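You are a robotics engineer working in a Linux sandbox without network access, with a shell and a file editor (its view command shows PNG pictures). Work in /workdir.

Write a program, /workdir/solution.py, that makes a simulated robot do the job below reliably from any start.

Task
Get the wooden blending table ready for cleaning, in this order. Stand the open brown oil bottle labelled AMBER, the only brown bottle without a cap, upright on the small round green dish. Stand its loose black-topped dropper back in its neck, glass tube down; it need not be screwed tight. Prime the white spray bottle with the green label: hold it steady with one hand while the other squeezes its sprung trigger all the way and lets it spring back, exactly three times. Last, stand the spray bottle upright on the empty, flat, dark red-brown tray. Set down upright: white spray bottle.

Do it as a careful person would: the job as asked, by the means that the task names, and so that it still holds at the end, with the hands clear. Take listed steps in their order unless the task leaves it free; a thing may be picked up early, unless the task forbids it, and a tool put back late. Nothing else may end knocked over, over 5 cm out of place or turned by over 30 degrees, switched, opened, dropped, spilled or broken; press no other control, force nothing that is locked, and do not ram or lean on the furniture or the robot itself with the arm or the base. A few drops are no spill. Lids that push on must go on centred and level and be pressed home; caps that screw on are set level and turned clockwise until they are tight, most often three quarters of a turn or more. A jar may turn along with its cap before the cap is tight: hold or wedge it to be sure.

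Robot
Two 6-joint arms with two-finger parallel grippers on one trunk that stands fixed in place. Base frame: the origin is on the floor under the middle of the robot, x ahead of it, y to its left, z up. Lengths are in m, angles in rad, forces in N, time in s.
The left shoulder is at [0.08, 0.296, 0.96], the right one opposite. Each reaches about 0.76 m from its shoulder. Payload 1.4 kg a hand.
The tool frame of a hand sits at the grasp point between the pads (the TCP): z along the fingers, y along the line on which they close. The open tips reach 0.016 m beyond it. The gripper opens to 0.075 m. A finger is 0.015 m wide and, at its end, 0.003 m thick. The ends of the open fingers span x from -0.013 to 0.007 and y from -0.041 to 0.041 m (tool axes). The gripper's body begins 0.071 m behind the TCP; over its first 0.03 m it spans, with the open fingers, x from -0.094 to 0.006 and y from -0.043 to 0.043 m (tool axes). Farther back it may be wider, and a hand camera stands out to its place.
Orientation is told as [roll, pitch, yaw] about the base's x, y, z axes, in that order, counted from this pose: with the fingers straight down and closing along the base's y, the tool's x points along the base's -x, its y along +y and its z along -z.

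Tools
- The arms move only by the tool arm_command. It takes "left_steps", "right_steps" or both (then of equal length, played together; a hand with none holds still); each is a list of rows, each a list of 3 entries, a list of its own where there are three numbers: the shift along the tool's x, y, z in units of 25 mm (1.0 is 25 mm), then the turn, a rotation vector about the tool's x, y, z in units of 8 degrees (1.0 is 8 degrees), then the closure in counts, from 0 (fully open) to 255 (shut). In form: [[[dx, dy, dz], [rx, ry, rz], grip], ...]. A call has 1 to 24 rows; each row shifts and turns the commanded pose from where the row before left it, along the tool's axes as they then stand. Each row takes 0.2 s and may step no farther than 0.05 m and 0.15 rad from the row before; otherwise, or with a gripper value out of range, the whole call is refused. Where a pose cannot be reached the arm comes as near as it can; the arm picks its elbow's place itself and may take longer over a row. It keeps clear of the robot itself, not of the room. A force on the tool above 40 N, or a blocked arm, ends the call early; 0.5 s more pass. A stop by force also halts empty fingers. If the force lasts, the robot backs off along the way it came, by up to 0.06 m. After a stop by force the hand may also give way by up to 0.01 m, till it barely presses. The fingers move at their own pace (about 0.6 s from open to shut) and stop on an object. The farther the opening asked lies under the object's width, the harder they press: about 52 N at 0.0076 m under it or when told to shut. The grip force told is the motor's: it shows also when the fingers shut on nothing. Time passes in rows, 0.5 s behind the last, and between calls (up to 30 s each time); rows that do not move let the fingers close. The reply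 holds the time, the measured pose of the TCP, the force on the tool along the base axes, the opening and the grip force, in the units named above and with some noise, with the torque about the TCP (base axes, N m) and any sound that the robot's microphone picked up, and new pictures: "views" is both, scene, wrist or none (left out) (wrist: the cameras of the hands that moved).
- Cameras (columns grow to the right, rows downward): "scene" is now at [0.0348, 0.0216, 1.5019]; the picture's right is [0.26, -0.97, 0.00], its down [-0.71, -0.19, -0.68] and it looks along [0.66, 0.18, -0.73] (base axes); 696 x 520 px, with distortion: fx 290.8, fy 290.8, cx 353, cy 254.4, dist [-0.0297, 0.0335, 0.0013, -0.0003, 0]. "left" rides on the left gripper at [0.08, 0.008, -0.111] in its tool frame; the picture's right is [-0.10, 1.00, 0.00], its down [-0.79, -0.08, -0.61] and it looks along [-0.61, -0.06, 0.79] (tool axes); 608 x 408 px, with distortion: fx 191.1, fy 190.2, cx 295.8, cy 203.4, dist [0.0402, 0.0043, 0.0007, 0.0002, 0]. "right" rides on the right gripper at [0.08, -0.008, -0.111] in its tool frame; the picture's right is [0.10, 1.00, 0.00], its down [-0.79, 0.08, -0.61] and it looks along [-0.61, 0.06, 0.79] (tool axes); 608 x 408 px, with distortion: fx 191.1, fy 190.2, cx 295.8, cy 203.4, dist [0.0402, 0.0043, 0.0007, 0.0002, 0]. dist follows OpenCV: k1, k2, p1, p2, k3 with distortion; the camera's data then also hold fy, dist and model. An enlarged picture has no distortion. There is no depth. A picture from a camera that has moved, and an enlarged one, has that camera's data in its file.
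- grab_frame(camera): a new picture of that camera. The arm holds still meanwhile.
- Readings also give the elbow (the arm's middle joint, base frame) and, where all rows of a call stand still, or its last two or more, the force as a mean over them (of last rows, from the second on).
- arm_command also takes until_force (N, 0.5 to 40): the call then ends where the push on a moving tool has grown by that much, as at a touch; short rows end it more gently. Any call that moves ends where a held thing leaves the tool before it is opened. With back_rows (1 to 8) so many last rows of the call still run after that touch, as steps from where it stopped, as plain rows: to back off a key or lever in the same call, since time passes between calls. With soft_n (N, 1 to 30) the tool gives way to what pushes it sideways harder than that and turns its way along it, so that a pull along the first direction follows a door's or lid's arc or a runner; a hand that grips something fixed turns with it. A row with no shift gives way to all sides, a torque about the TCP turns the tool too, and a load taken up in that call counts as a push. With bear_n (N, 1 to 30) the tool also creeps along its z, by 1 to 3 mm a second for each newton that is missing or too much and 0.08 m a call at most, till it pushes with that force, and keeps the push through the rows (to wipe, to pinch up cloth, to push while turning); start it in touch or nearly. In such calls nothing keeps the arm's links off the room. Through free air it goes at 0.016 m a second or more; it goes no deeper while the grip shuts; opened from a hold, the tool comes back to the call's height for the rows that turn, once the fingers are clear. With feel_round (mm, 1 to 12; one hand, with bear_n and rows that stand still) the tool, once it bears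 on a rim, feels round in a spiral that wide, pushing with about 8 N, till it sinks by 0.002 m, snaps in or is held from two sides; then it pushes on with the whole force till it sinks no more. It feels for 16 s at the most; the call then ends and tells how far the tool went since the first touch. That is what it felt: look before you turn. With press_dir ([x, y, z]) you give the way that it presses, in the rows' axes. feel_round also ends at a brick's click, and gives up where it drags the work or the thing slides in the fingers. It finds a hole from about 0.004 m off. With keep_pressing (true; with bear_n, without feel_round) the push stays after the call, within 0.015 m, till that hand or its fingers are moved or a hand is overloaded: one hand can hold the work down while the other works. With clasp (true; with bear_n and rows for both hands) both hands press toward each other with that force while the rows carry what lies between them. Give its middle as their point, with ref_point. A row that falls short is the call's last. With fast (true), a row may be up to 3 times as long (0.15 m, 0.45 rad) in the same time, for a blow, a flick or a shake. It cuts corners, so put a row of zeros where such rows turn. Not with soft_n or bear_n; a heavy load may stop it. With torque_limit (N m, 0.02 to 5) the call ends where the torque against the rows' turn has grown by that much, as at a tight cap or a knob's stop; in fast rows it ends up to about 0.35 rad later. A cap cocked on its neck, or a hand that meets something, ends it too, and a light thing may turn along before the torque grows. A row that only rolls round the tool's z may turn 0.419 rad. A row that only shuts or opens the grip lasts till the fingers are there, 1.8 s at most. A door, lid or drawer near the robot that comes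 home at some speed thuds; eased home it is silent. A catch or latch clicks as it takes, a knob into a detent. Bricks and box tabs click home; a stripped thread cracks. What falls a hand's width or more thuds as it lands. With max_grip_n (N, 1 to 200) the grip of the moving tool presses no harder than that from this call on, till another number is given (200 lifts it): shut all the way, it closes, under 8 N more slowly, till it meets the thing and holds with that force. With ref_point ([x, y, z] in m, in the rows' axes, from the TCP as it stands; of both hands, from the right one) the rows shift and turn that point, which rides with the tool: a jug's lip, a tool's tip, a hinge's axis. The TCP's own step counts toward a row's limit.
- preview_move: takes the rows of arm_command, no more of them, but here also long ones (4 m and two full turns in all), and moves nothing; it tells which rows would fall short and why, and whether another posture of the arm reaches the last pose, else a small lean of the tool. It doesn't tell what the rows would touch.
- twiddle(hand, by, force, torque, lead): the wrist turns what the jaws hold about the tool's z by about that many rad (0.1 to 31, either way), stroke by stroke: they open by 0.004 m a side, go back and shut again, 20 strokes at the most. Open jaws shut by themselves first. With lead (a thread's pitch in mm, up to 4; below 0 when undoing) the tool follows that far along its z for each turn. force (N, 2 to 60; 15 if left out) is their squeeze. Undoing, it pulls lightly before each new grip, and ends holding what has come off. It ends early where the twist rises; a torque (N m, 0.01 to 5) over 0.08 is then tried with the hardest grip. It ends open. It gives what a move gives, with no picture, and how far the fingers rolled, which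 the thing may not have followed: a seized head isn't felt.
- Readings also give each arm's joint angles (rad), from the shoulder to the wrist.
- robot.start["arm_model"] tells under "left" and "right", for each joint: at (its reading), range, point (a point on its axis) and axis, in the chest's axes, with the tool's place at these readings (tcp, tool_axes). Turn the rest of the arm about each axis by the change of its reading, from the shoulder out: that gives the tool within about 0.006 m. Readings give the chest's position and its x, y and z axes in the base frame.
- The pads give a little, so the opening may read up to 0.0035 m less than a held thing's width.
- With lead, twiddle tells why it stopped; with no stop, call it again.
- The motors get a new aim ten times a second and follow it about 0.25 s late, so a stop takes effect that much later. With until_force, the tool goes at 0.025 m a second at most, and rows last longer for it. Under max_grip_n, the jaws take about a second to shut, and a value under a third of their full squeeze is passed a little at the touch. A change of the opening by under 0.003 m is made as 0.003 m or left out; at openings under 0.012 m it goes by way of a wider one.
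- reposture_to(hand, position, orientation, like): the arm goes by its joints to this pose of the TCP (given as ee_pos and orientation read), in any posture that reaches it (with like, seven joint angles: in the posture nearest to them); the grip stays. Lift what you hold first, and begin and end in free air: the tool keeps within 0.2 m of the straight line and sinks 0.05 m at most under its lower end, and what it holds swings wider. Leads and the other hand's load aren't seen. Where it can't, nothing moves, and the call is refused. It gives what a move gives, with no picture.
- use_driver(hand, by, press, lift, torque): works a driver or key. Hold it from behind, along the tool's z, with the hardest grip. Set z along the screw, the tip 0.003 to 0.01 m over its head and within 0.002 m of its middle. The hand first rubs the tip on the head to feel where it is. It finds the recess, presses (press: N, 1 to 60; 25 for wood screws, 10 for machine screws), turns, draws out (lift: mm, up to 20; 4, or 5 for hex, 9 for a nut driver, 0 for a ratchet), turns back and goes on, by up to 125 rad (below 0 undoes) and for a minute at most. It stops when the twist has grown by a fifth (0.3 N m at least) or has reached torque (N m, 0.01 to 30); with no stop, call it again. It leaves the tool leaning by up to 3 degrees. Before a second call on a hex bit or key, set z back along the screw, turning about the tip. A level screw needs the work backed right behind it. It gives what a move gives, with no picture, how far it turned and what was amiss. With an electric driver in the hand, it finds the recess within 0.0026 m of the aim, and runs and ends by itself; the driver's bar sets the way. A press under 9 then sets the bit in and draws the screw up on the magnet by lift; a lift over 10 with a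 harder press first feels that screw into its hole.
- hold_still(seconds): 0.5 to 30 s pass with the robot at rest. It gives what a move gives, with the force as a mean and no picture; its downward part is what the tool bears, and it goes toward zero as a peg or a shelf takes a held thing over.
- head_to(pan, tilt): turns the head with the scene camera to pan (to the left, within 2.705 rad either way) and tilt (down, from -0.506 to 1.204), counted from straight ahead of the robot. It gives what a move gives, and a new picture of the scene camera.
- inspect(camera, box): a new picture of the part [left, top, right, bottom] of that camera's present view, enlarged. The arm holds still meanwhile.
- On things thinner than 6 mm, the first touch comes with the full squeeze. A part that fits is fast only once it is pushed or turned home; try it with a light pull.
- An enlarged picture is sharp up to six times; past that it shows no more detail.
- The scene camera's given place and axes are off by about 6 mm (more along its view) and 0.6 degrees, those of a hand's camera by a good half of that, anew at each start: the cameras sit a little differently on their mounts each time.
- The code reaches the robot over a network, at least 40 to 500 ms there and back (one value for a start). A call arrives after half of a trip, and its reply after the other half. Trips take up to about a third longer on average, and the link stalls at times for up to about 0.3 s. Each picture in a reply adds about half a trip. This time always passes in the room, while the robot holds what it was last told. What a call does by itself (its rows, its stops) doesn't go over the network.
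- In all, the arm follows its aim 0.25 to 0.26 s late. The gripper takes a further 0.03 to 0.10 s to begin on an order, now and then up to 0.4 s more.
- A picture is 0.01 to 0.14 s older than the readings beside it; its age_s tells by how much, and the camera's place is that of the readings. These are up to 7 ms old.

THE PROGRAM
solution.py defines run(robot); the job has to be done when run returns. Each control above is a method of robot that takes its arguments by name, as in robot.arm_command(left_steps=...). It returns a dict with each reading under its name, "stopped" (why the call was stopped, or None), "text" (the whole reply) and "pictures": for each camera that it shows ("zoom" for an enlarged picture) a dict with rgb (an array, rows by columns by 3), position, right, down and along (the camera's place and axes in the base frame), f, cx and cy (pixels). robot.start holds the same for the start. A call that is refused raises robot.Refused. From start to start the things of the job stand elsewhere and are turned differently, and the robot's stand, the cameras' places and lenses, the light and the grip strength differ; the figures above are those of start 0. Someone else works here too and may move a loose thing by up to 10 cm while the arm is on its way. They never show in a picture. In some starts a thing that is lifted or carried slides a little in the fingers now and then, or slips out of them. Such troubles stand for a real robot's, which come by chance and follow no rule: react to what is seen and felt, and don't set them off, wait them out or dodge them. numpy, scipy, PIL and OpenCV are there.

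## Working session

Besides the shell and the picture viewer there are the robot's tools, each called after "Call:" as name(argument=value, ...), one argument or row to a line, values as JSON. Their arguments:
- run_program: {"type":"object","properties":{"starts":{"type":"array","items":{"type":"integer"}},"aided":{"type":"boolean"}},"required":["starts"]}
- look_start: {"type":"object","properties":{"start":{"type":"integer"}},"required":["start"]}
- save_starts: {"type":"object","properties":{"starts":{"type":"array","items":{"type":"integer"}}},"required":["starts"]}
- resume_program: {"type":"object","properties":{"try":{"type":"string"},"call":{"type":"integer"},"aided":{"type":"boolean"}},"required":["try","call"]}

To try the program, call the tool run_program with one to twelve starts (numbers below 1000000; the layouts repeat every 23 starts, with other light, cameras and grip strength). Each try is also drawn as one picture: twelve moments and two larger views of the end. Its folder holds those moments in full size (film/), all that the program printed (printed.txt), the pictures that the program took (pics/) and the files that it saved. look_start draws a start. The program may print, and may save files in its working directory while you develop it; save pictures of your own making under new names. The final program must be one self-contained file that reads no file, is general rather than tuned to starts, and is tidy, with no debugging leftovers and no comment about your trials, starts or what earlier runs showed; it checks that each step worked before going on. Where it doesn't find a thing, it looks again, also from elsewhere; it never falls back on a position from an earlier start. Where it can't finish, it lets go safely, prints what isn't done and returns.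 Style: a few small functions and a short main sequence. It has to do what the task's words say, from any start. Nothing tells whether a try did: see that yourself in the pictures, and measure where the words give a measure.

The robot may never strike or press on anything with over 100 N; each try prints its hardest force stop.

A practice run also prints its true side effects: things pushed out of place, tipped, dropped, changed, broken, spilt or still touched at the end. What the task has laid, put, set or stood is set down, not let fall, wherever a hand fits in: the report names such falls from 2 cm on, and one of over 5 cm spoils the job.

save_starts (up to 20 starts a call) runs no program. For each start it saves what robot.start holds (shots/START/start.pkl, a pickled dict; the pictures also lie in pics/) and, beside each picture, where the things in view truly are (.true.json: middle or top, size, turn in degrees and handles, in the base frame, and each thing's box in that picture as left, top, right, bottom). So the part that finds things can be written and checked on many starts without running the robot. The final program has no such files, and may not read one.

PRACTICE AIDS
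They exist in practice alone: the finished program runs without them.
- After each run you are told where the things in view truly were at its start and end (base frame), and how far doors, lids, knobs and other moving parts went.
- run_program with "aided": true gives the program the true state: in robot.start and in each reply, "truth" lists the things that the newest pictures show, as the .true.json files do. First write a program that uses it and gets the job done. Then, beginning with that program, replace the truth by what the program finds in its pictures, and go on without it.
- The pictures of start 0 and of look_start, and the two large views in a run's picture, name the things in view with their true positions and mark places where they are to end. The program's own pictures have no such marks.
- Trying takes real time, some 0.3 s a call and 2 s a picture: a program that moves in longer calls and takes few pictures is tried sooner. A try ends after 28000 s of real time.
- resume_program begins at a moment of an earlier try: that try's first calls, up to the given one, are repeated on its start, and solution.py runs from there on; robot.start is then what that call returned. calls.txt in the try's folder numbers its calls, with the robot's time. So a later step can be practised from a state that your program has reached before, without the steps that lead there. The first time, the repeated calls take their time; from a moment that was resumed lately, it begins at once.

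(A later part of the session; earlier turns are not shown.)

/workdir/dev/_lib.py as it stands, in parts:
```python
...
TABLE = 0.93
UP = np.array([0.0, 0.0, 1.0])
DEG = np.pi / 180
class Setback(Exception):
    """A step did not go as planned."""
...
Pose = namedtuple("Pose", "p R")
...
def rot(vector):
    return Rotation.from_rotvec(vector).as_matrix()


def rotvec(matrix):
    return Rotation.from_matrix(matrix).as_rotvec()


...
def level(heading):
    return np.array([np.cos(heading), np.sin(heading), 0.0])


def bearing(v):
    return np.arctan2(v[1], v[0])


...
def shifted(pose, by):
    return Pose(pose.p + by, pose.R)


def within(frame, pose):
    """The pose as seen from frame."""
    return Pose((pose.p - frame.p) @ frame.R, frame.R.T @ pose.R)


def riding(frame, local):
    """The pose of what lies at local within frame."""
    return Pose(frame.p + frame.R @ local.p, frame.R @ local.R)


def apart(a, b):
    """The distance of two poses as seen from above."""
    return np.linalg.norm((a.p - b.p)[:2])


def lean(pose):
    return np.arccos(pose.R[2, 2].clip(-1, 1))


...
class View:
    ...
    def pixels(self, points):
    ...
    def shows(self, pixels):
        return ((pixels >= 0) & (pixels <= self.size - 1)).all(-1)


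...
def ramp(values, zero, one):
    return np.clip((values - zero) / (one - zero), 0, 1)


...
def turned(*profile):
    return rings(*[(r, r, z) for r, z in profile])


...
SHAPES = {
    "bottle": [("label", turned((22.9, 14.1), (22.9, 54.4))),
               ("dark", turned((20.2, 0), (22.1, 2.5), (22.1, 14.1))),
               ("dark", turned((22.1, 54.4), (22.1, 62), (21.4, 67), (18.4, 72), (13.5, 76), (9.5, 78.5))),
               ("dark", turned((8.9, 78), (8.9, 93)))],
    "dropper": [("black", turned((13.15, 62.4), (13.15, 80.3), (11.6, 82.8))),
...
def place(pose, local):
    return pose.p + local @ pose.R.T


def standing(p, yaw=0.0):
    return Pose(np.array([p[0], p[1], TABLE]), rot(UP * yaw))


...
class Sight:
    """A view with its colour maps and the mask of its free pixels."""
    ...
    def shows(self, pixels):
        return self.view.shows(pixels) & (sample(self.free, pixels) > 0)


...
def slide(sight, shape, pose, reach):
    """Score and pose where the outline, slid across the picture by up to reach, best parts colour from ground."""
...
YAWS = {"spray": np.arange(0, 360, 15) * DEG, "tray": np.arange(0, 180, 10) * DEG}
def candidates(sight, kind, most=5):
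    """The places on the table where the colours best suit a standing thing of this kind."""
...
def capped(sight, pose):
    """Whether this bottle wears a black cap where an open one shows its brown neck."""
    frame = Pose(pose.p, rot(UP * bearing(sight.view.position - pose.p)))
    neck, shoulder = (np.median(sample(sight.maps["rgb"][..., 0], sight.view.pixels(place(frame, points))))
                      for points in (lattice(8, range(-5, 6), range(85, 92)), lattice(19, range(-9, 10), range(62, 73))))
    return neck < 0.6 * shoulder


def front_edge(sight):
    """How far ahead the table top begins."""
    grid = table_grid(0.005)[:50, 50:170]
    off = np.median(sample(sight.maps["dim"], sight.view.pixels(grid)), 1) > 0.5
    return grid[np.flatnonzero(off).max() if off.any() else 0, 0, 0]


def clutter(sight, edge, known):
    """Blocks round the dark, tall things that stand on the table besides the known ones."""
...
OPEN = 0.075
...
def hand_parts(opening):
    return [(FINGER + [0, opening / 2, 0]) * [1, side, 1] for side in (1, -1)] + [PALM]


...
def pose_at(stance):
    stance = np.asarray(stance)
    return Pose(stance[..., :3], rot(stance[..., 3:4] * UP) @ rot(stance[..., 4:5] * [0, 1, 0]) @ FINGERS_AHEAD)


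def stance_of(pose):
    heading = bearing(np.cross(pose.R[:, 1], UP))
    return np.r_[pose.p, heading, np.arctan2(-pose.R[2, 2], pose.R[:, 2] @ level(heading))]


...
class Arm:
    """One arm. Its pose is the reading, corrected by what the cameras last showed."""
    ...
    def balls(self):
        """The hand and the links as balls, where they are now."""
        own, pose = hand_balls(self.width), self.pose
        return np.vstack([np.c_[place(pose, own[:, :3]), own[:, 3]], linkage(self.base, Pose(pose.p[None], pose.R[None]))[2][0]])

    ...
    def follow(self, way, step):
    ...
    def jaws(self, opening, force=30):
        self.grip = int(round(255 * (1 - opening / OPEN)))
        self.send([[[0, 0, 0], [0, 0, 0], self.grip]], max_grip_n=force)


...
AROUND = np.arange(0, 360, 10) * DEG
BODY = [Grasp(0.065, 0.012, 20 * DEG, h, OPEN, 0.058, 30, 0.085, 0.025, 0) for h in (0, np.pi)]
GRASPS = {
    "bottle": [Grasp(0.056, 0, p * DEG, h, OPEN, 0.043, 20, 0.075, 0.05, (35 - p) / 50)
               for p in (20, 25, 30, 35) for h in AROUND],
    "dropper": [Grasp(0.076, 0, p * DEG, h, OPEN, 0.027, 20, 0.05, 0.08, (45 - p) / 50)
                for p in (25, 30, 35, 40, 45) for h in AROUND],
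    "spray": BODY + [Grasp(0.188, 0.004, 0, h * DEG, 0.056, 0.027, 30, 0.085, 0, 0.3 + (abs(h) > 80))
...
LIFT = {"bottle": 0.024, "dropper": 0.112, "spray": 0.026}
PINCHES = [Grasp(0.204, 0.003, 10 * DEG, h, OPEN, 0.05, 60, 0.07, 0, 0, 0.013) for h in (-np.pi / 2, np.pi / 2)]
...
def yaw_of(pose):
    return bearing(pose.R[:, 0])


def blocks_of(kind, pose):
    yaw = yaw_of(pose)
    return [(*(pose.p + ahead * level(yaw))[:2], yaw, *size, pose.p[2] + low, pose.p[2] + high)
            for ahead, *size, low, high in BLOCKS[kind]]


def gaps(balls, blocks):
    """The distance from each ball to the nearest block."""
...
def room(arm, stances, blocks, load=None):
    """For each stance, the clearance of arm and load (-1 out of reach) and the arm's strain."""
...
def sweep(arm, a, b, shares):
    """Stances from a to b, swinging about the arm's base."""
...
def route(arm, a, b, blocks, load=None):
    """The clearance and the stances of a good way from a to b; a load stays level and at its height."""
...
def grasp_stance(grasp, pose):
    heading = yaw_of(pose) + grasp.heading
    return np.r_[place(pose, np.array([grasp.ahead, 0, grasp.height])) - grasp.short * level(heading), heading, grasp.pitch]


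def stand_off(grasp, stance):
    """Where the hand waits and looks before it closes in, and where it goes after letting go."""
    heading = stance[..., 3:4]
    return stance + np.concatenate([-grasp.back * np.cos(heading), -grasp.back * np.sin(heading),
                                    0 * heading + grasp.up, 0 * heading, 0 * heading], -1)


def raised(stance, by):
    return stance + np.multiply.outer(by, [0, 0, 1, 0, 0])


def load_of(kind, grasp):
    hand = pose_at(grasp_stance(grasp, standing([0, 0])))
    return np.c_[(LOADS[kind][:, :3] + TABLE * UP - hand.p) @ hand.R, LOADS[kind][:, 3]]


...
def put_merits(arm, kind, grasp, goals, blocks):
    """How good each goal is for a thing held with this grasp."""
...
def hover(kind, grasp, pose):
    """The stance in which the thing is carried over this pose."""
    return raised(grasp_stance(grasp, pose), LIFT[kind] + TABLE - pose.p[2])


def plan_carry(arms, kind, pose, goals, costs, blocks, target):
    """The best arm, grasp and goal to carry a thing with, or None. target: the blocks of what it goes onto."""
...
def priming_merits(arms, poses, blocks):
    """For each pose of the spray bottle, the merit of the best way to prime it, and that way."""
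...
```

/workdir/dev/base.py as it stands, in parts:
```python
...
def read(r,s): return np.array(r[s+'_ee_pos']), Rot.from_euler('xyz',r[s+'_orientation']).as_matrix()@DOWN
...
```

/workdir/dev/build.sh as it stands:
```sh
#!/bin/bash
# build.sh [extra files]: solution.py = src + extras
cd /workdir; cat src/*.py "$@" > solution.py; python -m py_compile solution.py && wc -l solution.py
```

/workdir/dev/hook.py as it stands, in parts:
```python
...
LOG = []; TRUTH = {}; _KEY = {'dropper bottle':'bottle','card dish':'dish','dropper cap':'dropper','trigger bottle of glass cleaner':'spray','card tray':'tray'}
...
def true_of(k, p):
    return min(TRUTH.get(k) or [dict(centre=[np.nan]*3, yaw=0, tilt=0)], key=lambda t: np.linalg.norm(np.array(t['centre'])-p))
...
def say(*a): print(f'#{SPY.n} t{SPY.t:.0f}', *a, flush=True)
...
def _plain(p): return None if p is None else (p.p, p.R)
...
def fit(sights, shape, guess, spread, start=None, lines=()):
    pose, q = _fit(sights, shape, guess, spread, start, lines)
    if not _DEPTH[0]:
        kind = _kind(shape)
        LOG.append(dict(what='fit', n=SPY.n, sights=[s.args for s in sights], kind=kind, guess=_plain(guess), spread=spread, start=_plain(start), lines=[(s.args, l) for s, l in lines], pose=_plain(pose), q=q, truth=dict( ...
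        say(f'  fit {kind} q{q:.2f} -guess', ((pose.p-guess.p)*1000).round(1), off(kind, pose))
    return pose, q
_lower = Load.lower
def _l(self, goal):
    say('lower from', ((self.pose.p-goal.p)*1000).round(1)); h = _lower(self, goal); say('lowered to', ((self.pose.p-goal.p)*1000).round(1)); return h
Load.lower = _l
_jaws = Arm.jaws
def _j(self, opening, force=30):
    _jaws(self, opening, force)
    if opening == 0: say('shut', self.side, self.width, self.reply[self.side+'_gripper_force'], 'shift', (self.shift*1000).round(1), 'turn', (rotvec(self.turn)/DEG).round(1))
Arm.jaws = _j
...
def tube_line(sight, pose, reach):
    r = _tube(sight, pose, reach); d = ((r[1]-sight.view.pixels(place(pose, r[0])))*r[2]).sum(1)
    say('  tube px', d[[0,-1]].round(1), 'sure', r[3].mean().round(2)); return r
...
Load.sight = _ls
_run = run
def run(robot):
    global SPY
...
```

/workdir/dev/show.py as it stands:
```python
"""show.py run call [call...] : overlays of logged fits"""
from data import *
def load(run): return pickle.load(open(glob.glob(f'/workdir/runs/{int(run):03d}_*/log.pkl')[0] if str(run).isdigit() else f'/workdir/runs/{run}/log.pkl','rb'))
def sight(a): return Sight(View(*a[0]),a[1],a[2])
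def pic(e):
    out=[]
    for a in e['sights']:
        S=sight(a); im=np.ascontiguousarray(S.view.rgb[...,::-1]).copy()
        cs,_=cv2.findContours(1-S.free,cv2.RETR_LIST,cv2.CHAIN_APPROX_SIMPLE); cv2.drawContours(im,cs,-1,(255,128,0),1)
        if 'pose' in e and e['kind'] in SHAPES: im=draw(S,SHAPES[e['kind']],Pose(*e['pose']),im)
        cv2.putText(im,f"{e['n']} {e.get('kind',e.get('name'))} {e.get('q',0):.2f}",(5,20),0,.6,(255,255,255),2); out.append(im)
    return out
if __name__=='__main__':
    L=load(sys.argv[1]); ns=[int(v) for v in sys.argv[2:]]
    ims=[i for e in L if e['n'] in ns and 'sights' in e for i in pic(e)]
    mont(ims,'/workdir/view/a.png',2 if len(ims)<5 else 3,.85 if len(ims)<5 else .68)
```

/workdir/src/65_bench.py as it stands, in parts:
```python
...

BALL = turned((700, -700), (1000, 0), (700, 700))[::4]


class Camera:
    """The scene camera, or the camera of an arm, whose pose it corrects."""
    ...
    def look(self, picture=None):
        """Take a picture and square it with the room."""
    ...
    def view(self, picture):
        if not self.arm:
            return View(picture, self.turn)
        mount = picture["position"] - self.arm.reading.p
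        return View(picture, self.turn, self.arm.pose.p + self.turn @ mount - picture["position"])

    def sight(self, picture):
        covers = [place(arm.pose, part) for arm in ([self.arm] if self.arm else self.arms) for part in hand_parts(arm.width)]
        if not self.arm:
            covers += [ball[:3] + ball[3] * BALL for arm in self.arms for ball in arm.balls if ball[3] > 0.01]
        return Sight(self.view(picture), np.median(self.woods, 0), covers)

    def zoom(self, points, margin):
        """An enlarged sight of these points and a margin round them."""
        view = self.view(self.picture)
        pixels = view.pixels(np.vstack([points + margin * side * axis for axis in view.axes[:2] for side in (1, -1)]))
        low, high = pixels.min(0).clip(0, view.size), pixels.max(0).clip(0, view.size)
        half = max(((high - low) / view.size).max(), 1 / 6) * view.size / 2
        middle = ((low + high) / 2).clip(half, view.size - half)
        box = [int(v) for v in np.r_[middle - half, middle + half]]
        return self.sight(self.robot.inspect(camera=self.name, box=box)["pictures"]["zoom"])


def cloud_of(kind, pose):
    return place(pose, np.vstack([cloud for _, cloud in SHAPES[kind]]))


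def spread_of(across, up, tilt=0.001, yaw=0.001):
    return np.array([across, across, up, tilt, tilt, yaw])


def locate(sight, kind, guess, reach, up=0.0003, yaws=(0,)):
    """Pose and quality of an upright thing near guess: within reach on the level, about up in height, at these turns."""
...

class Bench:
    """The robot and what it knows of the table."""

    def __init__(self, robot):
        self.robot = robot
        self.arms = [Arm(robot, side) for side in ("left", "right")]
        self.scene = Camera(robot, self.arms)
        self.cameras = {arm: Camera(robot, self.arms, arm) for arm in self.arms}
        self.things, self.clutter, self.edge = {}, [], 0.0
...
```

Call:
resume_program(
  try="010_start11",
  call=49,
  aided=true,
)

```text
start 11: the program ran to its end; ended at 135 s after 75 calls; force stops 0; side effects: oil amber/cap is still touched; picture: runs/015_start11/film.png
truly, at the start (base frame, m): dropper bottle middle [0.644, 0.179, 0.977], turned -80.0 degrees; card dish middle [0.455, 0.234, 0.935], turned -131.0 degrees; dropper cap middle [0.57, 0.3, 0.985], turned -90.0 degrees; trigger bottle of glass cleaner middle [0.562, 0.023, 1.065], turned 103.0 degrees; spray bottle trigger middle [0.57, -0.013, 1.155], turned to -0.0 degrees (shut 0.0, open 20.0); card tray middle [0.473, -0.235, 0.936], turned 3.0 degrees; dropper bottle middle [0.712, 0.257, 0.977], turned -43.0 degrees; dropper bottle middle [0.718, 0.306, 0.977], turned -133.0 degrees; dropper bottle middle [0.718, 0.359, 0.977], turned 72.0 degrees; dropper bottle middle [0.677, 0.501, 0.977], turned -126.0 degrees; dropper cap middle [0.712, 0.257, 1.004], turned -43.0 degrees; dropper cap middle [0.718, 0.306, 1.004], turned -133.0 degrees; dropper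 cap middle [0.718, 0.359, 1.004], turned 72.0 degrees; dropper cap middle [0.677, 0.501, 1.004], turned -126.0 degrees
truly, at the end (base frame, m): dropper bottle middle [0.461, 0.231, 1.006], turned -65.0 degrees; card dish middle [0.455, 0.234, 0.935], turned -131.0 degrees; dropper cap middle [0.461, 0.233, 1.036], turned -100.0 degrees; trigger bottle of glass cleaner middle [0.562, 0.023, 1.065], turned 103.0 degrees; spray bottle trigger middle [0.57, -0.013, 1.155], turned to -0.0 degrees (shut 0.0, open 20.0); card tray middle [0.473, -0.235, 0.936], turned 3.0 degrees; dropper cap middle [0.712, 0.257, 1.004], turned -43.0 degrees; dropper bottle middle [0.712, 0.257, 0.977], turned -43.0 degrees; dropper cap middle [0.718, 0.306, 1.004], turned -133.0 degrees; dropper bottle middle [0.718, 0.306, 0.977], turned -133.0 degrees; dropper cap middle [0.718, 0.359, 1.004], turned 72.0 degrees; dropper bottle middle [0.718, 0.359, 0.977], turned 72.0 degrees; dropper cap middle [0.677, 0.501, 1.004], turned -126.0 degrees; dropper cap middle [0.773, 0.398, 1.004], turned 142.0 degrees; dropper bottle middle [0.677, 0.501, 0.977], turned -126.0 degrees; dropper bottle middle [0.813, 0.257, 0.994], turned 170.0 degrees
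truly, parts that move: spray bottle trigger turns from 0 (shut) to 20 (open) degrees: -0 at the start, -0 to -0 on the way, -0 at the end
  0.5] -true [-4.8 -2.8 -2.3] lean 1.5/1
#26 t79   tube px [0. 0.] sure 1.0
#26 t79   tube px [0.7 0.7] sure 1.0
#26 t79   fit dropper q0.85 -guess [-2.   0.4  0.5] -true [-5.  -2.7 -2.3] lean 1.7/1
#26 t79 REL est [  4.5   7.3 106.2] err [ 0.5  0.3 -1.8]
#29 t80   locate bottle q0.90 -guess [0.3 0.2 0.4] -true [-5.2 -2.8 -0.1] lean 0.0/0
#30 t80   fit dropper q0.80 -guess [-0.7  0.2 -0.8] -true [-4.9 -2.2 -2.8] lean 0.4/0
#32 t80   tube px [-1.9  9.3] sure 1.0
#32 t80   tube px [-2.   0.7] sure 1.0
#32 t80   fit dropper q0.79 -guess [ 0.9  0.7 -0.8] -true [-4.1 -1.9 -2.8] lean 0.7/0
#32 t80 REL est [ -0.6   1.  107.7] err [ 1.4  1.  -2.3]
#60 t104 TRY (2, 2) (2,-0,43|1,0) (-1,-0,38|17,0) y-6.2(0,0,38|17,0) (-1,-0,38|17,0) y6.6(-2,0,37|15,0) (-2,-1,37|15,0) y-6.9(-1,-0,29|1,1) (0,0,29|0,0)
#63 t106   locate bottle q0.58 -guess [ 0.7 -0.6 -1.4] -true [-4.7 -1.5 -1.9] lean 0.0/0
#67 t117 shut left 0.0267 15.7 shift [-23.    1.3   5.4] turn [-0.2 -2.2  1.7]
#75 t135 lifted (-1,2,30|4,4)
```

```bash
cd /workdir; cat runs/015_start11/printed.txt | cut -c1-260 | grep -E 'TRY|lifted|REL|Error|Setback'
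```

```text
#26 t79 REL est [  4.5   7.3 106.2] err [ 0.5  0.3 -1.8]
#32 t80 REL est [ -0.6   1.  107.7] err [ 1.4  1.  -2.3]
#60 t104 TRY (2, 2) (2,-0,43|1,0) (-1,-0,38|17,0) y-6.2(0,0,38|17,0) (-1,-0,38|17,0) y6.6(-2,0,37|15,0) (-2,-1,37|15,0) y-6.9(-1,-0,29|1,1) (0,0,29|0,0)
#75 t135 lifted (-1,2,30|4,4)
```

```bash
cd /workdir
cat dev/t3.py dev/t4.py dev/t5.py; nproc
```

```text
from data import *
import time
class R: pass
for s in range(23):
    d,T=shot(s); r=R(); r.start=d; arms=[Arm(r,'left'),Arm(r,'right')]
    th={{'amber':'bottle'}.get(k,k):standing(*v) for k,v in T.items()}
    dx,dy=th['dropper'].p[:2]-[.57,.3]
    crowd=[(x+dx,y+dy,0,0,0,.022,TABLE,TABLE+.13) for x,y in [(.712,.257),(.718,.306),(.718,.359),(.677,.501),(.773,.398),(.816,.2),(.816,.15)]]
    def B(*ex): return crowd+[b for k,p in th.items() if k not in ex for b in blocks_of(k,p)]
    def show(c,p): 
        if c is None: return 'NONE'
        a=grasp_stance(c.grasp,p); b=grasp_stance(c.grasp,c.goal); w=lambda s:round((s[3]-bearing(s[:3]-c.arm.base)+np.pi)%(2*np.pi)/DEG-180)
        return f"{c.arm.side[0]} z{c.grasp.height} p{c.grasp.pitch/DEG:.0f} bend {w(a)},{w(b)}"
    t=time.time(); o=[]
    on=lambda z:[Pose(th['dish'].p+z*UP,rot(UP*y)) for y in AROUND]
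    o.append(show(plan_carry(arms,'bottle',th['bottle'],on(.003),B('bottle')),th['bottle']))
    th['bottle']=on(.003)[0]
    o.append(show(plan_carry(arms,'dropper',th['dropper'],on(.022),B('bottle','dropper'),target=blocks_of('bottle',th['bottle'])),th['dropper']))
    th['dropper']=on(.022)[0]
    t1=time.time()
    m0=priming_merits(arms,[th['spray']],B('spray'))[0][0]
    P=[standing((x,y),a) for x in np.arange(.44+dx,.62,.03) for y in np.arange(-.21,.22,.03) for a in np.arange(0,360,15)*DEG]
    P=[p for p in P if np.linalg.norm(p.p-th['dish'].p)>.12 and gaps(np.r_[p.p-.02*UP,.07],blocks_of('tray',th['tray']))>.01]
    m,w=priming_merits(arms,P,B('spray')); k=np.argsort(-m)[:150]; k=k[m[k]>-9]
    G=[P[i] for i in k]; c=plan_carry(arms,'spray',th['spray'],G,B('spray'),-m[k]+2*np.array([np.linalg.norm(g.p-th['spray'].p) for g in G]))
    o.append(f'm0 {m0:.1f} '+show(c,th['spray']))
    if c:
        th['spray']=c.goal; m,w=priming_merits(arms,[c.goal],B('spray')); o.append(f"{c.goal.p[:2]} m {m[0]:.1f} hold {w[0][0].side[0]}")
        G=[Pose(th['tray'].p+.004*UP,th['tray'].R@rot(UP*(a+b)*DEG)) for a in (0,180) for b in range(-20,21,5)]
        o.append(show(plan_carry(arms,'spray',th['spray'],G,B('spray')),th['spray']))
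    print(s,' | '.join(o),round(t1-t,1),round(time.time()-t1,1))
from data import *
L=pickle.load(open('/workdir/runs/006_start11/log.pkl','rb'))
d,T=shot(11); ims=[]
class R: pass
for e in L:
    print(e['name'],e['cam'],e['zoom'] is not None)
    if e['cam']=='scene' or e['name'] not in ('drop','amber','spray','head'): continue
    r=R(); r.start=e['r']; arm=Arm(r,e['cam']); v=View(e['full'])
    S=Sight(v,wood_colour(v),[place(arm.reading,p) for p in hand_parts(arm.width)])
    turn=squaring(v,S.free); wood=wood_colour(v)
    lever=(turn-np.eye(3))@(v.position-arm.reading.p+.22*arm.reading.R[:,2])
    print('  turn',rotvec(turn)/DEG,'wood',wood,'lever',lever*1000)
    k={'drop':'dropper','amber':'amber','spray':'spray','head':'spray'}[e['name']]; kind={'amber':'bottle'}.get(k,k)
    g=standing(*T[k])
    for P in (e['full'],e['zoom']):
        S=Sight(View(P,turn,lever),wood)
        sc,st=slide(S,SHAPES[kind],g,.03)
        p,q=fit(S,SHAPES[kind],g,np.array([.02,.02,.01,.005,.005,.2 if k=='spray' else .001]),st)
        print('  ',k,round(sc,2),round(q,2),(p.p-g.p)*1000,rotvec(p.R@g.R.T)/DEG)
        ims.append(draw(S,SHAPES[kind],p))
mont(ims,'/workdir/view/a.png',2,.9)
from show import *
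import _lib,inspect as I
src=I.getsource(tube_line).replace("    way = ways[","    DBG.update(strip=strip,ridge=ridge,scores=scores,ways=ways)\n    way = ways[")
DBG={}; exec(src)
def dbg(S,g,reach=.008):
    local,hit,n,sure=tube_line(S,g,reach); sc=DBG['scores']; k=np.unravel_index(sc.argmax(),sc.shape)
    far=sc[np.abs(np.arange(len(sc))-k[0])>8]
    im=np.ascontiguousarray(S.view.rgb[...,::-1]).copy()
    for h in hit[::4]: cv2.circle(im,tuple(np.rint(h).astype(int)),1,(255,0,0),-1)
    c=hit.mean(0).astype(int).clip([110,130],S.view.size-[110,130]); im=im[c[1]-130:c[1]+130,c[0]-110:c[0]+110]
    r=cv2.cvtColor(cv2.resize((127+127*DBG['ridge'][::-1]).astype(np.uint8),(220,130)),cv2.COLOR_GRAY2BGR)
    return np.vstack([im,r]),f"score {sc.max():.2f} next {far.max():.2f} ends {DBG['ways'][k][[0,-1]]/4} rows {(sure>0).sum()}"
if __name__=='__main__':
  L=load(9); ims=[]; E={e['n']:e for e in L if 'sights' in e}
  for n,m in ((5,5),(94,92),(101,92),(85,87),(63,63),(82,82)):
    S=sight(E[n]['sights'][0]); g=Pose(*E[m]['pose'])
    if n==101: g=shifted(g,-.007*UP)
    im,t=dbg(S,g,.012); ims.append(im); print(n,t)
  mont(ims,'/workdir/view/a.png',6,1)
2
```

```bash
cd /workdir; python - <<'E'
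s=open('src/65_bench.py').read()
s=s.replace('''    def sight(self, picture):
        covers = [place(arm.pose, part) for arm in ([self.arm] if self.arm else self.arms) for part in hand_parts(arm.width)]
        if not self.arm:
            covers += [ball[:3] + ball[3] * BALL for arm in self.arms for ball in arm.balls if ball[3] > 0.01]
        return Sight(self.view(picture), np.median(self.woods, 0), covers)

    def zoom(self, points, margin):''','''    def sight(self, picture, covers=()):
        own = [place(arm.pose, part) for arm in ([self.arm] if self.arm else self.arms) for part in hand_parts(arm.width)]
        if not self.arm:
            own += [ball[:3] + ball[3] * BALL for arm in self.arms for ball in arm.balls if ball[3] > 0.01]
        return Sight(self.view(picture), np.median(self.woods, 0), own + list(covers))

    def zoom(self, points, margin, covers=()):''')
s=s.replace('''["pictures"]["zoom"])
''','''["pictures"]["zoom"], covers)
''')
s=s[:s.index('class Bench:')]+'''def shown(sight, kind, pose):
    """The share of a thing that nothing known hides in this sight."""
    return sight.shows(sight.view.pixels(cloud_of(kind, pose))).mean()


class Bench:
    """The robot, and what it knows of the table and of the job."""

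    def __init__(self, robot):
        self.robot = robot
        self.arms = [Arm(robot, side) for side in ("left", "right")]
        self.scene = Camera(robot, self.arms)
        self.cameras = {arm: Camera(robot, self.arms, arm) for arm in self.arms}
        self.things, self.seen, self.clutter, self.edge = {}, set(), [], 0.0
        self.placed, self.seated, self.strokes, self.clearings = {}, False, 0, 0

    def blocks(self, *without):
        return self.clutter + [b for kind, pose in self.things.items() if kind not in without for b in blocks_of(kind, pose)]

    def close_up(self, camera, kind, pose, margin):
        """An enlarged sight of a thing, without what stands on it or, for the head, before it."""
        def hides(where):
            return apart(where, pose) < 0.04 or camera is self.scene and np.hypot(*where.p[:2]) < np.hypot(*pose.p[:2])

        covers = [place(self.things[other], part) for other in HIDDEN_BY[kind]
                  if other in self.things and hides(self.things[other]) for _, part in SHAPES[other]]
        return camera.zoom(cloud_of(kind, pose), margin, covers)

    def find(self, camera, sight, kind):
        """Look for a thing, first where it was; it is forgotten if that place is in view and empty."""
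        last, hidden = self.things.pop(kind, None), False
        for guess in [last] * bool(last) + [standing(spot) for spot in candidates(sight, kind)]:
            close = self.close_up(camera, kind, guess, 0.04)
            pose, quality = locate(close, kind, guess, 0.035, yaws=YAWS.get(kind, [0]))
            stayed = guess is last and apart(pose, last) < 0.012
            if quality > (0.35 if stayed else 0.5) and (kind != "bottle" or stayed or not capped(close, pose)):
                self.things[kind] = pose
                return True
            hidden |= guess is last and shown(close, kind, last) < 0.5
        if hidden:
            self.things[kind] = last
        return False

    def survey(self, kinds=tuple(HIDDEN_BY)):
        sight = self.scene.look(self.robot.head_to(pan=0.05, tilt=0.8)["pictures"]["scene"])
        self.seen = self.seen - set(kinds) | {kind for kind in kinds if self.find(self.scene, sight, kind)}
        if len(kinds) > 1:
            self.edge = front_edge(sight)
            self.clutter = clutter(sight, self.edge, self.things)
'''
s=s.replace('''BALL = turned((700, -700), (1000, 0), (700, 700))[::4]
''','''BALL = turned((700, -700), (1000, 0), (700, 700))[::4]
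HIDDEN_BY = {"spray": [], "dropper": ["spray"], "bottle": ["spray", "dropper"], "dish": ["spray", "bottle"], "tray": ["spray"]}
''')
open('src/65_bench.py','w').write(s)
E
cat > src/70_moves.py <<'E'


# ---------------------------------------------------------------- handling

SEAT = {"dish": 0.004, "bottle": 0.020, "tray": 0.004}  # from a target's foot up to the foot of what it bears
CAGE = 0.036  # an opening that leaves the dropper's collar loose between the pads


def travel(bench, arm, goal, without=(), load=None):
    """Go to a stance, round the things and the other arm."""
    others = [(x, y, 0, 0, 0, r, z - r, z + r) for other in bench.arms if other is not arm for x, y, z, r in other.balls[::2]]
    here, blocks = stance_of(arm.pose), bench.blocks(*without) + others
    clear, stances = route(arm, here, goal, blocks, load)
    if clear < min(0.002, room(arm, here, blocks, load)[0] - 0.002):
        raise Setback(f"the {arm.side} arm has no clear way")
    way = np.vstack([sweep(arm, a, b, np.linspace(0, 1, 20)[1:]) for a, b in zip(stances, stances[1:])])
    arm.follow(list(map(Pose, *pose_at(way))), 0.04 if load is None else 0.02)


def leave_start(arm):
    arm.follow([pose_at([0.22, arm.pose.p[1], 1.12, 0, 50 * DEG]), pose_at(arm.home)], 0.04)


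def confirm(bench, kind):
    """Check with the scene camera, unless the arms hide it, that a thing still stands where it stood."""
    known = bench.things[kind]
    close = bench.close_up(bench.scene, kind, known, 0.03)
    if kind in bench.seen and shown(close, kind, known) > 0.5:
        seen, quality = locate(close, kind, known, 0.012)
        if quality < 0.3 or apart(seen, known) > 0.008:
            raise Setback(f"the {kind} has been moved")


def sight_in(bench, arm, kind, reach):
    """Correct the arm's pose by where its camera shows a thing of the table."""
    camera, known = bench.cameras[arm], bench.things[kind]
    camera.look()
    seen, quality = locate(bench.close_up(camera, kind, known, reach), kind, known, reach, up=0.015)
    if quality < 0.25:
        raise Setback(f"the {kind} is not in front of the hand")
    arm.shift += known.p - seen.p


def close_in(bench, arm, kind, grasp, stance):
    """Bring the open fingers to a stance at a thing, looking before the last stretch and again at its end."""
    arm.jaws(grasp.opening)
    travel(bench, arm, stand_off(grasp, stance))
    confirm(bench, kind)
    sight_in(bench, arm, kind, 0.032)
    arm.move(pose_at(stand_off(grasp, stance)), near=0.004)
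    arm.move(pose_at(stance), near=0.003)
    sight_in(bench, arm, kind, 0.012)
    arm.move(pose_at(stance), near=0.002)


def take_hold(bench, arm, kind, grasp):
    close_in(bench, arm, kind, grasp, grasp_stance(grasp, bench.things[kind]))
    arm.jaws(0, grasp.force)
    if abs(arm.width - grasp.width) > 0.007:
        raise Setback(f"the fingers did not get the {kind}")


def let_go(bench, arm, grasp):
    arm.jaws(grasp.opening)
    arm.move(pose_at(stand_off(grasp, stance_of(arm.pose))))
    travel(bench, arm, arm.home)


class Load:
    """A thing in a hand."""

    def __init__(self, bench, arm, kind, grasp):
        self.bench, self.arm, self.kind, self.grasp = bench, arm, kind, grasp
        self.source = bench.things.pop(kind)
        self.local = within(arm.pose, self.source)

    @property
    def pose(self):
        return riding(self.arm.pose, self.local)

    @property
    def held(self):
        return abs(self.arm.width - self.grasp.width) < 0.008

    def move(self, goal, **options):
        self.arm.move(riding(goal, within(self.pose, self.arm.pose)), **options)

    def lift(self):
        self.arm.move(shifted(self.arm.pose, (TABLE + LIFT[self.kind] - self.pose.p[2]) * UP), near=0.004)

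    def carry_over(self, goal, target):
        travel(self.bench, self.arm, hover(self.kind, self.grasp, goal), [target], load_of(self.kind, self.grasp))

    def sight(self, target, reach):
        """Measure anew where the thing sits in the fingers and where it is over its target."""
        bench, camera, shape = self.bench, self.bench.cameras[self.arm], SHAPES[self.kind]
        if not self.held:
            raise Setback(f"the {self.kind} has slipped out")
        if target in ("dish", "bottle"):
            sight_in(bench, self.arm, target, reach)
        else:
            camera.look()
        close = camera.zoom(cloud_of(self.kind, self.pose), 0.02)
        spread = spread_of(0.004, 0.004, 0.03)
        pose = fit([close], shape, self.pose, spread, slide(close, shape, self.pose, 0.012)[1])[0]
        if self.kind == "dropper":
            tube = place(pose, np.outer([-0.02, 0.06], UP))
            lines = [(sight, tube_line(sight, pose, 0.008)) for sight in (camera.zoom(tube, 0.015), bench.scene.zoom(tube, 0.015))]
            pose = fit([close], shape, self.pose, spread, pose, lines)[0]
        self.local = within(self.arm.pose, pose)
        if self.kind == "spray":
            seen, quality = locate(bench.scene.zoom(cloud_of("spray", pose), reach), "spray", pose, reach)
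            if quality > 0.3:
                self.arm.shift += seen.p - pose.p
                self.local = within(self.arm.pose, seen)

    def align(self, goal, target, above, near):
        """Bring the thing to stand square over goal."""
        for reach in (0.03, 0.01, 0.01, 0.01):
            self.sight(target, reach)
            if reach < 0.03 and apart(self.pose, goal) < near:
                return
            self.move(shifted(goal, above * UP), near=0.0012)

    def lower(self, goal):
        """Go down toward goal till something bears the thing."""
        self.move(shifted(goal, 0.006 * UP), step=0.008)
        stalls = 0
        while stalls < 2 and self.pose.p[2] > goal.p[2] - 0.025:
            height = self.pose.p[2]
            self.move(Pose(np.r_[goal.p[:2], height - 0.003], goal.R))
            stalled = height - self.pose.p[2] < 0.001
            stalls = (stalls + 1 + (height < goal.p[2] + 0.002)) * stalled
        if self.pose.p[2] > goal.p[2] + 0.008:
            raise Setback(f"the {self.kind} came to rest too high")

    def thread(self, goal):
        """Lead the dropper's tube down the neck till the collar is at the rim."""
        for height in (0.073, 0.066, 0.045, 0.02):
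            self.move(shifted(goal, height * UP), step=0.008)
            if self.pose.p[2] > goal.p[2] + height + 0.006:
                raise Setback("the tube missed the neck")
        self.move(shifted(goal, 0.0095 * UP), step=0.008, near=0.001)

    def set_down(self, goal, target):
        """Carry the thing over goal and lower it there; the fingers stay shut."""
        self.carry_over(goal, target)
        if target:
            confirm(self.bench, target)
        if target == "bottle":
            self.align(goal, target, 0.08, 0.0012)
            self.thread(goal)
        else:
            self.align(goal, target, 0.018, 0.003 if target else 0.008)
            self.lower(goal)
        self.bench.things[self.kind] = goal


def collar_down(bench, arm):
    """Whether the hand's camera shows the dropper upright, with its collar down over the neck."""
    sight_in(bench, arm, "bottle", 0.006)
    seat = shifted(bench.things["bottle"], SEAT["bottle"] * UP)
    close = bench.cameras[arm].zoom(cloud_of("dropper", seat), 0.02)
    pose, quality = fit([close], SHAPES["dropper"], seat, spread_of(0.002, 0.002, 0.03))
    return quality > 0.6 and lean(pose) < 5 * DEG and pose.p[2] < seat.p[2] + 0.005


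def settle(bench, arm, stance):
    """Leave the collar loose on the rim and nudge it from both sides till it sinks over the neck."""
    arm.jaws(CAGE)
    middle, ahead = pose_at(raised(stance, 0.004)), level(stance[3])
    for _ in range(8):
        bench.seated = collar_down(bench, arm)
        if bench.seated:
            return
        for along, aside in ((-3, -8), (3, -8), (3, 8), (-3, 8), (0, 0)):
            arm.move(shifted(middle, (along * ahead + aside * middle.R[:, 1]) / 1000), step=0.006, near=0.002)
E
cat > src/80_main.py <<'E'


# ---------------------------------------------------------------- choosing where things go

def seats(bench, target):
    """The poses in which a thing may stand on or in its target, and what each costs."""
    askew = np.tile(np.arange(-15, 16, 5), 2) * DEG if target == "tray" else 0 * AROUND
    turns = askew + np.repeat([0, np.pi], 7) if target == "tray" else AROUND
    foot, axes = bench.things[target]
    return [Pose(foot + SEAT[target] * UP, axes @ rot(UP * turn)) for turn in turns], 3 * np.abs(askew)


def hidden_place(bench):
    """A point of the table that the spray bottle hides from the head."""
    return bench.things["spray"].p * [1.4, 1.4, 1]


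def shadow(bench):
    """A block for whatever may stand behind the spray bottle, as long as a thing is missing."""
    if len(bench.things) == len(SHAPES) or "spray" not in bench.things:
        return []
    foot = bench.things["spray"].p
    return [(*(foot + 0.28 * level(bearing(foot)))[:2], bearing(foot), 0.17, 0.02, 0.02, TABLE, TABLE + 0.11)]


def free_spots(bench, kind):
    """Poses on the bare table, well away from its edge and from the other things."""
    blocks, radius = bench.blocks(kind) + shadow(bench), 0.075 if kind == "spray" else 0.05
    points = [(x, y) for x in np.arange(bench.edge + 0.07, 0.62, 0.03) for y in np.arange(-0.24, 0.25, 0.03)
              if gaps(np.array([(x, y, TABLE + z, radius) for z in (-0.02, 0.05)]), blocks).min() > 0]
    return [standing(point, yaw) for point in points for yaw in YAWS.get(kind, AROUND)]


def plan_move(bench, kind, goals, costs, target=None):
    onto = blocks_of(target, bench.things[target]) if target else []
    blocks = bench.blocks(kind, target) + (shadow(bench) if kind == "spray" else [])
    return plan_carry(bench.arms, kind, bench.things[kind], goals, costs, blocks, onto)


def onward_merits(bench, poses):
    """For each pose of the spray bottle, how well it can be taken from there to the tray."""
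    blocks, best = bench.blocks("spray", "tray"), np.full(len(poses), -np.inf)
    for arm in bench.arms:
        for grasp in GRASPS["spray"]:
            put = put_merits(arm, "spray", grasp, seats(bench, "tray")[0], blocks).max()
            if put > -np.inf:
                best = np.maximum(best, put + put_merits(arm, "spray", grasp, poses, blocks) - grasp.cost)
    return best


def nearness(poses, a, b):
    """For each pose, 1 if it stands on the line from a to b, down to 0 at some distance from it."""
    points, way = np.array([pose.p - a for pose in poses])[:, :2], (b - a)[:2]
    share = (points @ way / (way @ way + 1e-9)).clip(0, 1)
    return ramp(np.linalg.norm(points - share[:, None] * way, axis=1), 0.24, 0.06)


# ---------------------------------------------------------------- the steps

def new_seat(load, target):
    """Find the target again and choose a seat on it that suits the grasp, or None."""
    bench = load.bench
    bench.survey([target])
    if target not in bench.seen:
        load.carry_over(load.source, target)
        bench.survey([target])
    if target not in bench.things:
        return None
    goals, costs = seats(bench, target)
    merits = put_merits(load.arm, load.kind, load.grasp, goals, bench.blocks(target)) - costs
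    return goals[merits.argmax()] if merits.max() > -np.inf else None


def carry(bench, plan, target=None):
    """Take a thing to its goal; if that can't be done, put it back."""
    if not plan:
        raise Setback("there is no way to reach and carry the thing")
    arm, kind, grasp, goal = plan
    take_hold(bench, arm, kind, grasp)
    load = Load(bench, arm, kind, grasp)
    for attempt in range(7):
        try:
            load.lift()
            if attempt and target:
                goal = new_seat(load, target)
            if not goal or attempt > 3:
                goal, target = load.source, None
            load.set_down(goal, target)
            break
        except Setback as trouble:
            print(trouble)
            if not load.held:
                raise Setback(f"the {kind} is no longer in the hand") from None
    if target == "bottle":
        settle(bench, arm, grasp_stance(grasp, goal))
    let_go(bench, arm, grasp)


def clear_away(bench):
    """Stand the spray bottle where it neither hides nor hinders the other things."""
    bench.clearings += 1
    spots = free_spots(bench, "spray")
    bottle, dish, dropper = (bench.things[kind].p if kind in bench.things else hidden_place(bench)
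                             for kind in ("bottle", "dish", "dropper"))
    lines = [(0 * UP, bottle), (0 * UP, dish), (0 * UP, dropper), (bottle, dish), (dropper, dish)]
    costs = 8 * np.max([nearness(spots, *line) for line in lines], 0)
    costs += 8 * np.array([apart(spot, bench.things["spray"]) < 0.06 for spot in spots])
    costs -= 0.3 * priming_merits(bench.arms, spots, bench.blocks("spray"))[0].clip(-1)
    carry(bench, plan_move(bench, "spray", spots, costs))


def restand_spray(bench):
    """Stand the spray bottle where both hands can prime it and from where it can go to the tray."""
    spots = free_spots(bench, "spray")
    merits = np.array([-2 * apart(spot, bench.things["spray"]) for spot in spots])
    if bench.strokes < 3:
        merits += priming_merits(bench.arms, spots, bench.blocks("spray"))[0]
    keep = np.argsort(-merits)[:400 if bench.strokes < 3 else None]
    spots, merits = [spots[k] for k in keep], merits[keep]
    if "tray" in bench.things:
        merits += 0.5 * onward_merits(bench, spots).clip(-4)
    carry(bench, plan_move(bench, "spray", spots, -merits))


def search(bench, kind):
    """Look for a thing with the hands' cameras."""
    for arm in bench.arms:
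        for heading in (-30 * DEG * np.sign(arm.base[1]), 0):
            travel(bench, arm, np.r_[arm.base + 0.24 * level(heading) + 0.19 * UP, heading, 40 * DEG])
            found = bench.find(bench.cameras[arm], bench.cameras[arm].look(), kind)
            travel(bench, arm, arm.home)
            if found:
                return
    raise Setback(f"the {kind} is not to be seen")


def bring(bench, kind, target):
    """Put a thing onto or into its target, or else do what must come before that."""
    missing = [other for other in (SHAPES if kind == "bottle" else (kind, target)) if other not in bench.things]
    may_clear = kind != "spray" and "spray" in bench.things and bench.clearings < 2
    if missing and may_clear and not bench.clearings:
        return clear_away(bench)
    for other in missing:
        search(bench, other)
    plan = plan_move(bench, kind, *seats(bench, target), target)
    if plan:
        carry(bench, plan, target)
    elif may_clear:
        clear_away(bench)
    elif kind == "spray":
        restand_spray(bench)
    else:
        spots = free_spots(bench, kind)
        costs = np.array([10 * (abs(spot.p[1]) + apart(spot, bench.things[target])) for spot in spots])
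        carry(bench, plan_move(bench, kind, spots, costs))


def seat_dropper(bench):
    if not placed(bench, "dropper", "bottle"):
        return bring(bench, "dropper", "bottle")
    goals, blocks = seats(bench, "bottle")[0], bench.blocks("dropper", "bottle")
    luck, grasp = np.random.default_rng(), GRASPS["dropper"][72]
    merits = np.array([put_merits(arm, "dropper", grasp, goals, blocks) + 2 * luck.random(len(goals)) for arm in bench.arms])
    if merits.max() == -np.inf:
        raise Setback("the dropper is out of reach")
    side, k = np.unravel_index(merits.argmax(), merits.shape)
    arm, stance = bench.arms[side], grasp_stance(grasp, goals[k])
    close_in(bench, arm, "bottle", grasp, raised(stance, 0.004))
    settle(bench, arm, stance)
    let_go(bench, arm, grasp)


def prime(bench):
    """One hand holds the body while the other pinches the trigger against the collar and lets it spring back."""
    if "spray" not in bench.things:
        search(bench, "spray")
    (merit_here,), (way,) = priming_merits(bench.arms, [bench.things["spray"]], bench.blocks("spray"))
    if merit_here < 1.5:
        return restand_spray(bench)
    holder, hold, squeezer, pinch = way
    take_hold(bench, holder, "spray", hold)
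    close_in(bench, squeezer, "spray", pinch, grasp_stance(pinch, bench.things["spray"]))
    while bench.strokes < 3:
        squeezer.jaws(0, pinch.force)
        if abs(squeezer.width - pinch.width) > 0.007:
            raise Setback("the fingers did not get the trigger")
        bench.strokes += 1
        squeezer.jaws(OPEN)
    let_go(bench, squeezer, pinch)
    let_go(bench, holder, hold)


def placed(bench, kind, target):
    """Whether a thing stood on or in its target when both were last seen."""
    if kind in bench.things and target in bench.things:
        local = within(bench.things[target], bench.things[kind])
        base = place(local, SHAPES["spray"][0][1][:48])
        bench.placed[kind] = (np.abs(base[:, :2]) < [0.069, 0.049]).all() if target == "tray" else np.hypot(*local.p[:2]) < 0.014
    return bench.placed.get(kind, False)


def withdraw(bench):
    """Open the hands, the higher one first, and take them clear of the table."""
    for arm in sorted(bench.arms, key=lambda arm: -arm.pose.p[2]):
        for _ in range(2):
            try:
                if np.linalg.norm(arm.pose.p - arm.home[:3]) > 0.06:
                    let_go(bench, arm, BODY[0])
                break
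            except Setback as trouble:
                print(trouble)


STEPS = [
    ("stand the bottle on the dish", lambda b: placed(b, "bottle", "dish"), lambda b: bring(b, "bottle", "dish")),
    ("stand the dropper in the neck", lambda b: placed(b, "dropper", "bottle") and b.seated, seat_dropper),
    ("prime the spray bottle", lambda b: b.strokes == 3, prime),
    ("stand the spray bottle on the tray", lambda b: placed(b, "spray", "tray"), lambda b: bring(b, "spray", "tray")),
]


def run(robot):
    bench = Bench(robot)
    for arm in bench.arms:
        leave_start(arm)
    for turns_left in range(16, -1, -1):
        bench.survey()
        to_do = [(name, act) for name, done, act in STEPS if not done(bench)]
        if not to_do or not turns_left:
            break
        try:
            to_do[0][1](bench)
        except Setback as trouble:
            print(trouble)
            withdraw(bench)
    print("Not done: " + "; ".join(name for name, _ in to_do) if to_do else "Done.")
E
python - <<'E'
s=open('/workdir/dev/hook.py').read()
s=s.replace("h = _lower(self, goal); say('lowered to', ((self.pose.p-goal.p)*1000).round(1)); return h","""
    try: _lower(self, goal)
    finally: say('lowered to', ((self.pose.p-goal.p)*1000).round(1))""").replace("round(1)); \n    try","round(1))\n    try")
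s=s.replace("_run = run\n","""_carry = carry
def carry(bench, plan, target=None):
    if plan: say('PLAN', plan.kind, '->', target, plan.arm.side, f'z{plan.grasp.height} p{plan.grasp.pitch/DEG:.0f} h{(yaw_of(bench.things[plan.kind])+plan.grasp.heading)/DEG:.0f}->{(yaw_of(plan.goal)+plan.grasp.heading)/DEG:.0f}', bench.things[plan.kind].p[:2], plan.goal.p[:2])
    _carry(bench, plan, target)
_survey = Bench.survey
def _sv(self, *a):
    _survey(self, *a); say('SURVEY', 'unseen', [k for k in SHAPES if k not in self.seen], 'gone', [k for k in SHAPES if k not in self.things], 'edge', round(self.edge, 3), 'clutter', len(self.clutter))
    LOG.append(dict(what='state', n=SPY.n, things={k: _plain(p) for k, p in self.things.items()}, clutter=self.clutter, edge=self.edge, truth=dict(TRUTH)))
Bench.survey = _sv
_cd = collar_down
def collar_down(bench, arm):
    r = _cd(bench, arm); p = bench.things['bottle'].p; a, b = true_of('dropper', p), true_of('bottle', p)
    say('COLLAR', r, 'true', ((np.array(a['centre']) - b['centre']) * 1000).round(), a['tilt'], b['tilt']); return r
_si = sight_in
def sight_in(bench, arm, kind, reach):
    _si(bench, arm, kind, reach)
    if reach > .02: say('HAND', arm.side, 'shift', (arm.shift*1000).round(1), 'turn', (rotvec(arm.turn)/DEG).round(1))
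_init = Setback.__init__
def _sb(self, *a):
    _init(self, *a); say('SETBACK', *a)
Setback.__init__ = _sb
_run = run
""")
s=s.replace("    if opening == 0: say('shut'","""    if force == PINCHES[0].force or getattr(self, 'pinched', 0):
        self.pinched = force == PINCHES[0].force
        if 'truth' in self.robot.start:
            self.robot.grab_frame(camera=self.side); t = true_of('spray', self.pose.p)
            say('PINCH', self.width, TRUTH.get('trigger', [{}])[0].get('now'), t['centre'], t['tilt'], t['yaw'])
    if opening == 0: say('shut'""")
open('/workdir/dev/hook.py','w').write(s)
E
sed -n '/^_lower/,/^Load.lower/p' dev/hook.py; dev/build.sh dev/hook.py
cat > dev/p.sh <<'E'
#!/bin/bash
# p.sh RUN [pattern]: key lines of a run's logs
for d in /workdir/runs/$(printf %03d $1)_*; do echo "== $d"; grep -E "${2:-PLAN|SETBACK|COLLAR|PINCH|HAND|lowered|SURVEY.*\['|Done|Not done|Error|line |TEXT}" $d/printed.txt | cut -c1-170; done
E
chmod +x dev/p.sh
```

```text
_lower = Load.lower
def _l(self, goal):
    say('lower from', ((self.pose.p-goal.p)*1000).round(1))
    try: _lower(self, goal)
    finally: say('lowered to', ((self.pose.p-goal.p)*1000).round(1))
Load.lower = _l
1363 solution.py
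```

Call:
run_program(
  starts=[11],
  aided=true,
)

```text
start 11: the program ran to its end; ended at 467 s after 391 calls; force stops 0; side effects: none; picture: runs/016_start11/film.png
truly, at the start (base frame, m): dropper bottle middle [0.644, 0.179, 0.977], turned -80.0 degrees; card dish middle [0.455, 0.234, 0.935], turned -131.0 degrees; dropper cap middle [0.57, 0.3, 0.985], turned -90.0 degrees; trigger bottle of glass cleaner middle [0.562, 0.023, 1.065], turned 103.0 degrees; spray bottle trigger middle [0.57, -0.013, 1.155], turned to -0.0 degrees (shut 0.0, open 20.0); card tray middle [0.473, -0.235, 0.936], turned 3.0 degrees; dropper bottle middle [0.712, 0.257, 0.977], turned -43.0 degrees; dropper bottle middle [0.718, 0.306, 0.977], turned -133.0 degrees; dropper bottle middle [0.718, 0.359, 0.977], turned 72.0 degrees; dropper bottle middle [0.677, 0.501, 0.977], turned -126.0 degrees; dropper cap middle [0.712, 0.257, 1.004], turned -43.0 degrees; dropper cap middle [0.718, 0.306, 1.004], turned -133.0 degrees; dropper cap middle [0.718, 0.359, 1.004], turned 72.0 degrees; dropper cap middle [0.677, 0.501, 1.004], turned -126.0 degrees
truly, at the end (base frame, m): dropper bottle middle [0.455, 0.233, 0.981], turned -86.0 degrees; card dish middle [0.455, 0.234, 0.935], turned -131.0 degrees; dropper cap middle [0.455, 0.233, 1.01], turned -105.0 degrees; trigger bottle of glass cleaner middle [0.568, -0.025, 1.065], turned 109.0 degrees; spray bottle trigger middle [0.58, -0.059, 1.155], turned to -0.0 degrees (shut 0.0, open 20.0); card tray middle [0.473, -0.235, 0.936], turned 3.0 degrees
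truly, parts that move: spray bottle trigger turns from 0 (shut) to 20 (open) degrees: -0 at the start, -0 to -0 on the way, -0 at the end
. ] -true [-4.5  3.3 -0.2] lean 0.4/0 yaw -72/-71
#377 t450   locate spray q0.40 -guess [ 2.1 -1.1 -0.4] -true [-2.3  2.3 -0.6] lean 0.4/0 yaw -70/-71
#377 t450 HAND left shift [-20.8   7.8  -0. ] turn [ 0. -2.  2.]
#382 t456   locate spray q0.01 -guess [0. 0. 0.] -true [-4.4  3.3 -0.2] lean 0.4/0 yaw -72/-71
#382 t456 SETBACK the spray is not in front of the hand
the spray is not in front of the hand
#387 t465   locate spray q0.68 -guess [-0.8 -1.  -0. ] -true [-5.2  2.3 -0.2] lean 0.4/0 yaw -71/-71
#388 t465   locate dropper q0.61 -guess [-0.7 -1.3 -0. ] -true [-3.1 -0.8 -1. ] lean 0.0/0
#389 t465   locate bottle q0.62 -guess [-0.6 -1.4  0. ] -true [-3.8 -1.1 -0.2] lean 0.0/0
#390 t465   locate dish q0.76 -guess [-0.5 -1.2 -0. ] -true [-3.2 -1.6 -0. ] lean 0.0/0
#391 t465   locate tray q0.75 -guess [-0.7 -1.2  0.1] -true [-7.5  1.1  1.2] lean 0.3/0 yaw 3/-177
#391 t465 SURVEY unseen [] gone [] edge 0.38 clutter 23
Not done: prime the spray bottle; stand the spray bottle on the tray
```

```bash
cd /workdir; dev/p.sh 16 .
```

```text
dev/p.sh: line 3: unexpected EOF while looking for matching `''
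```

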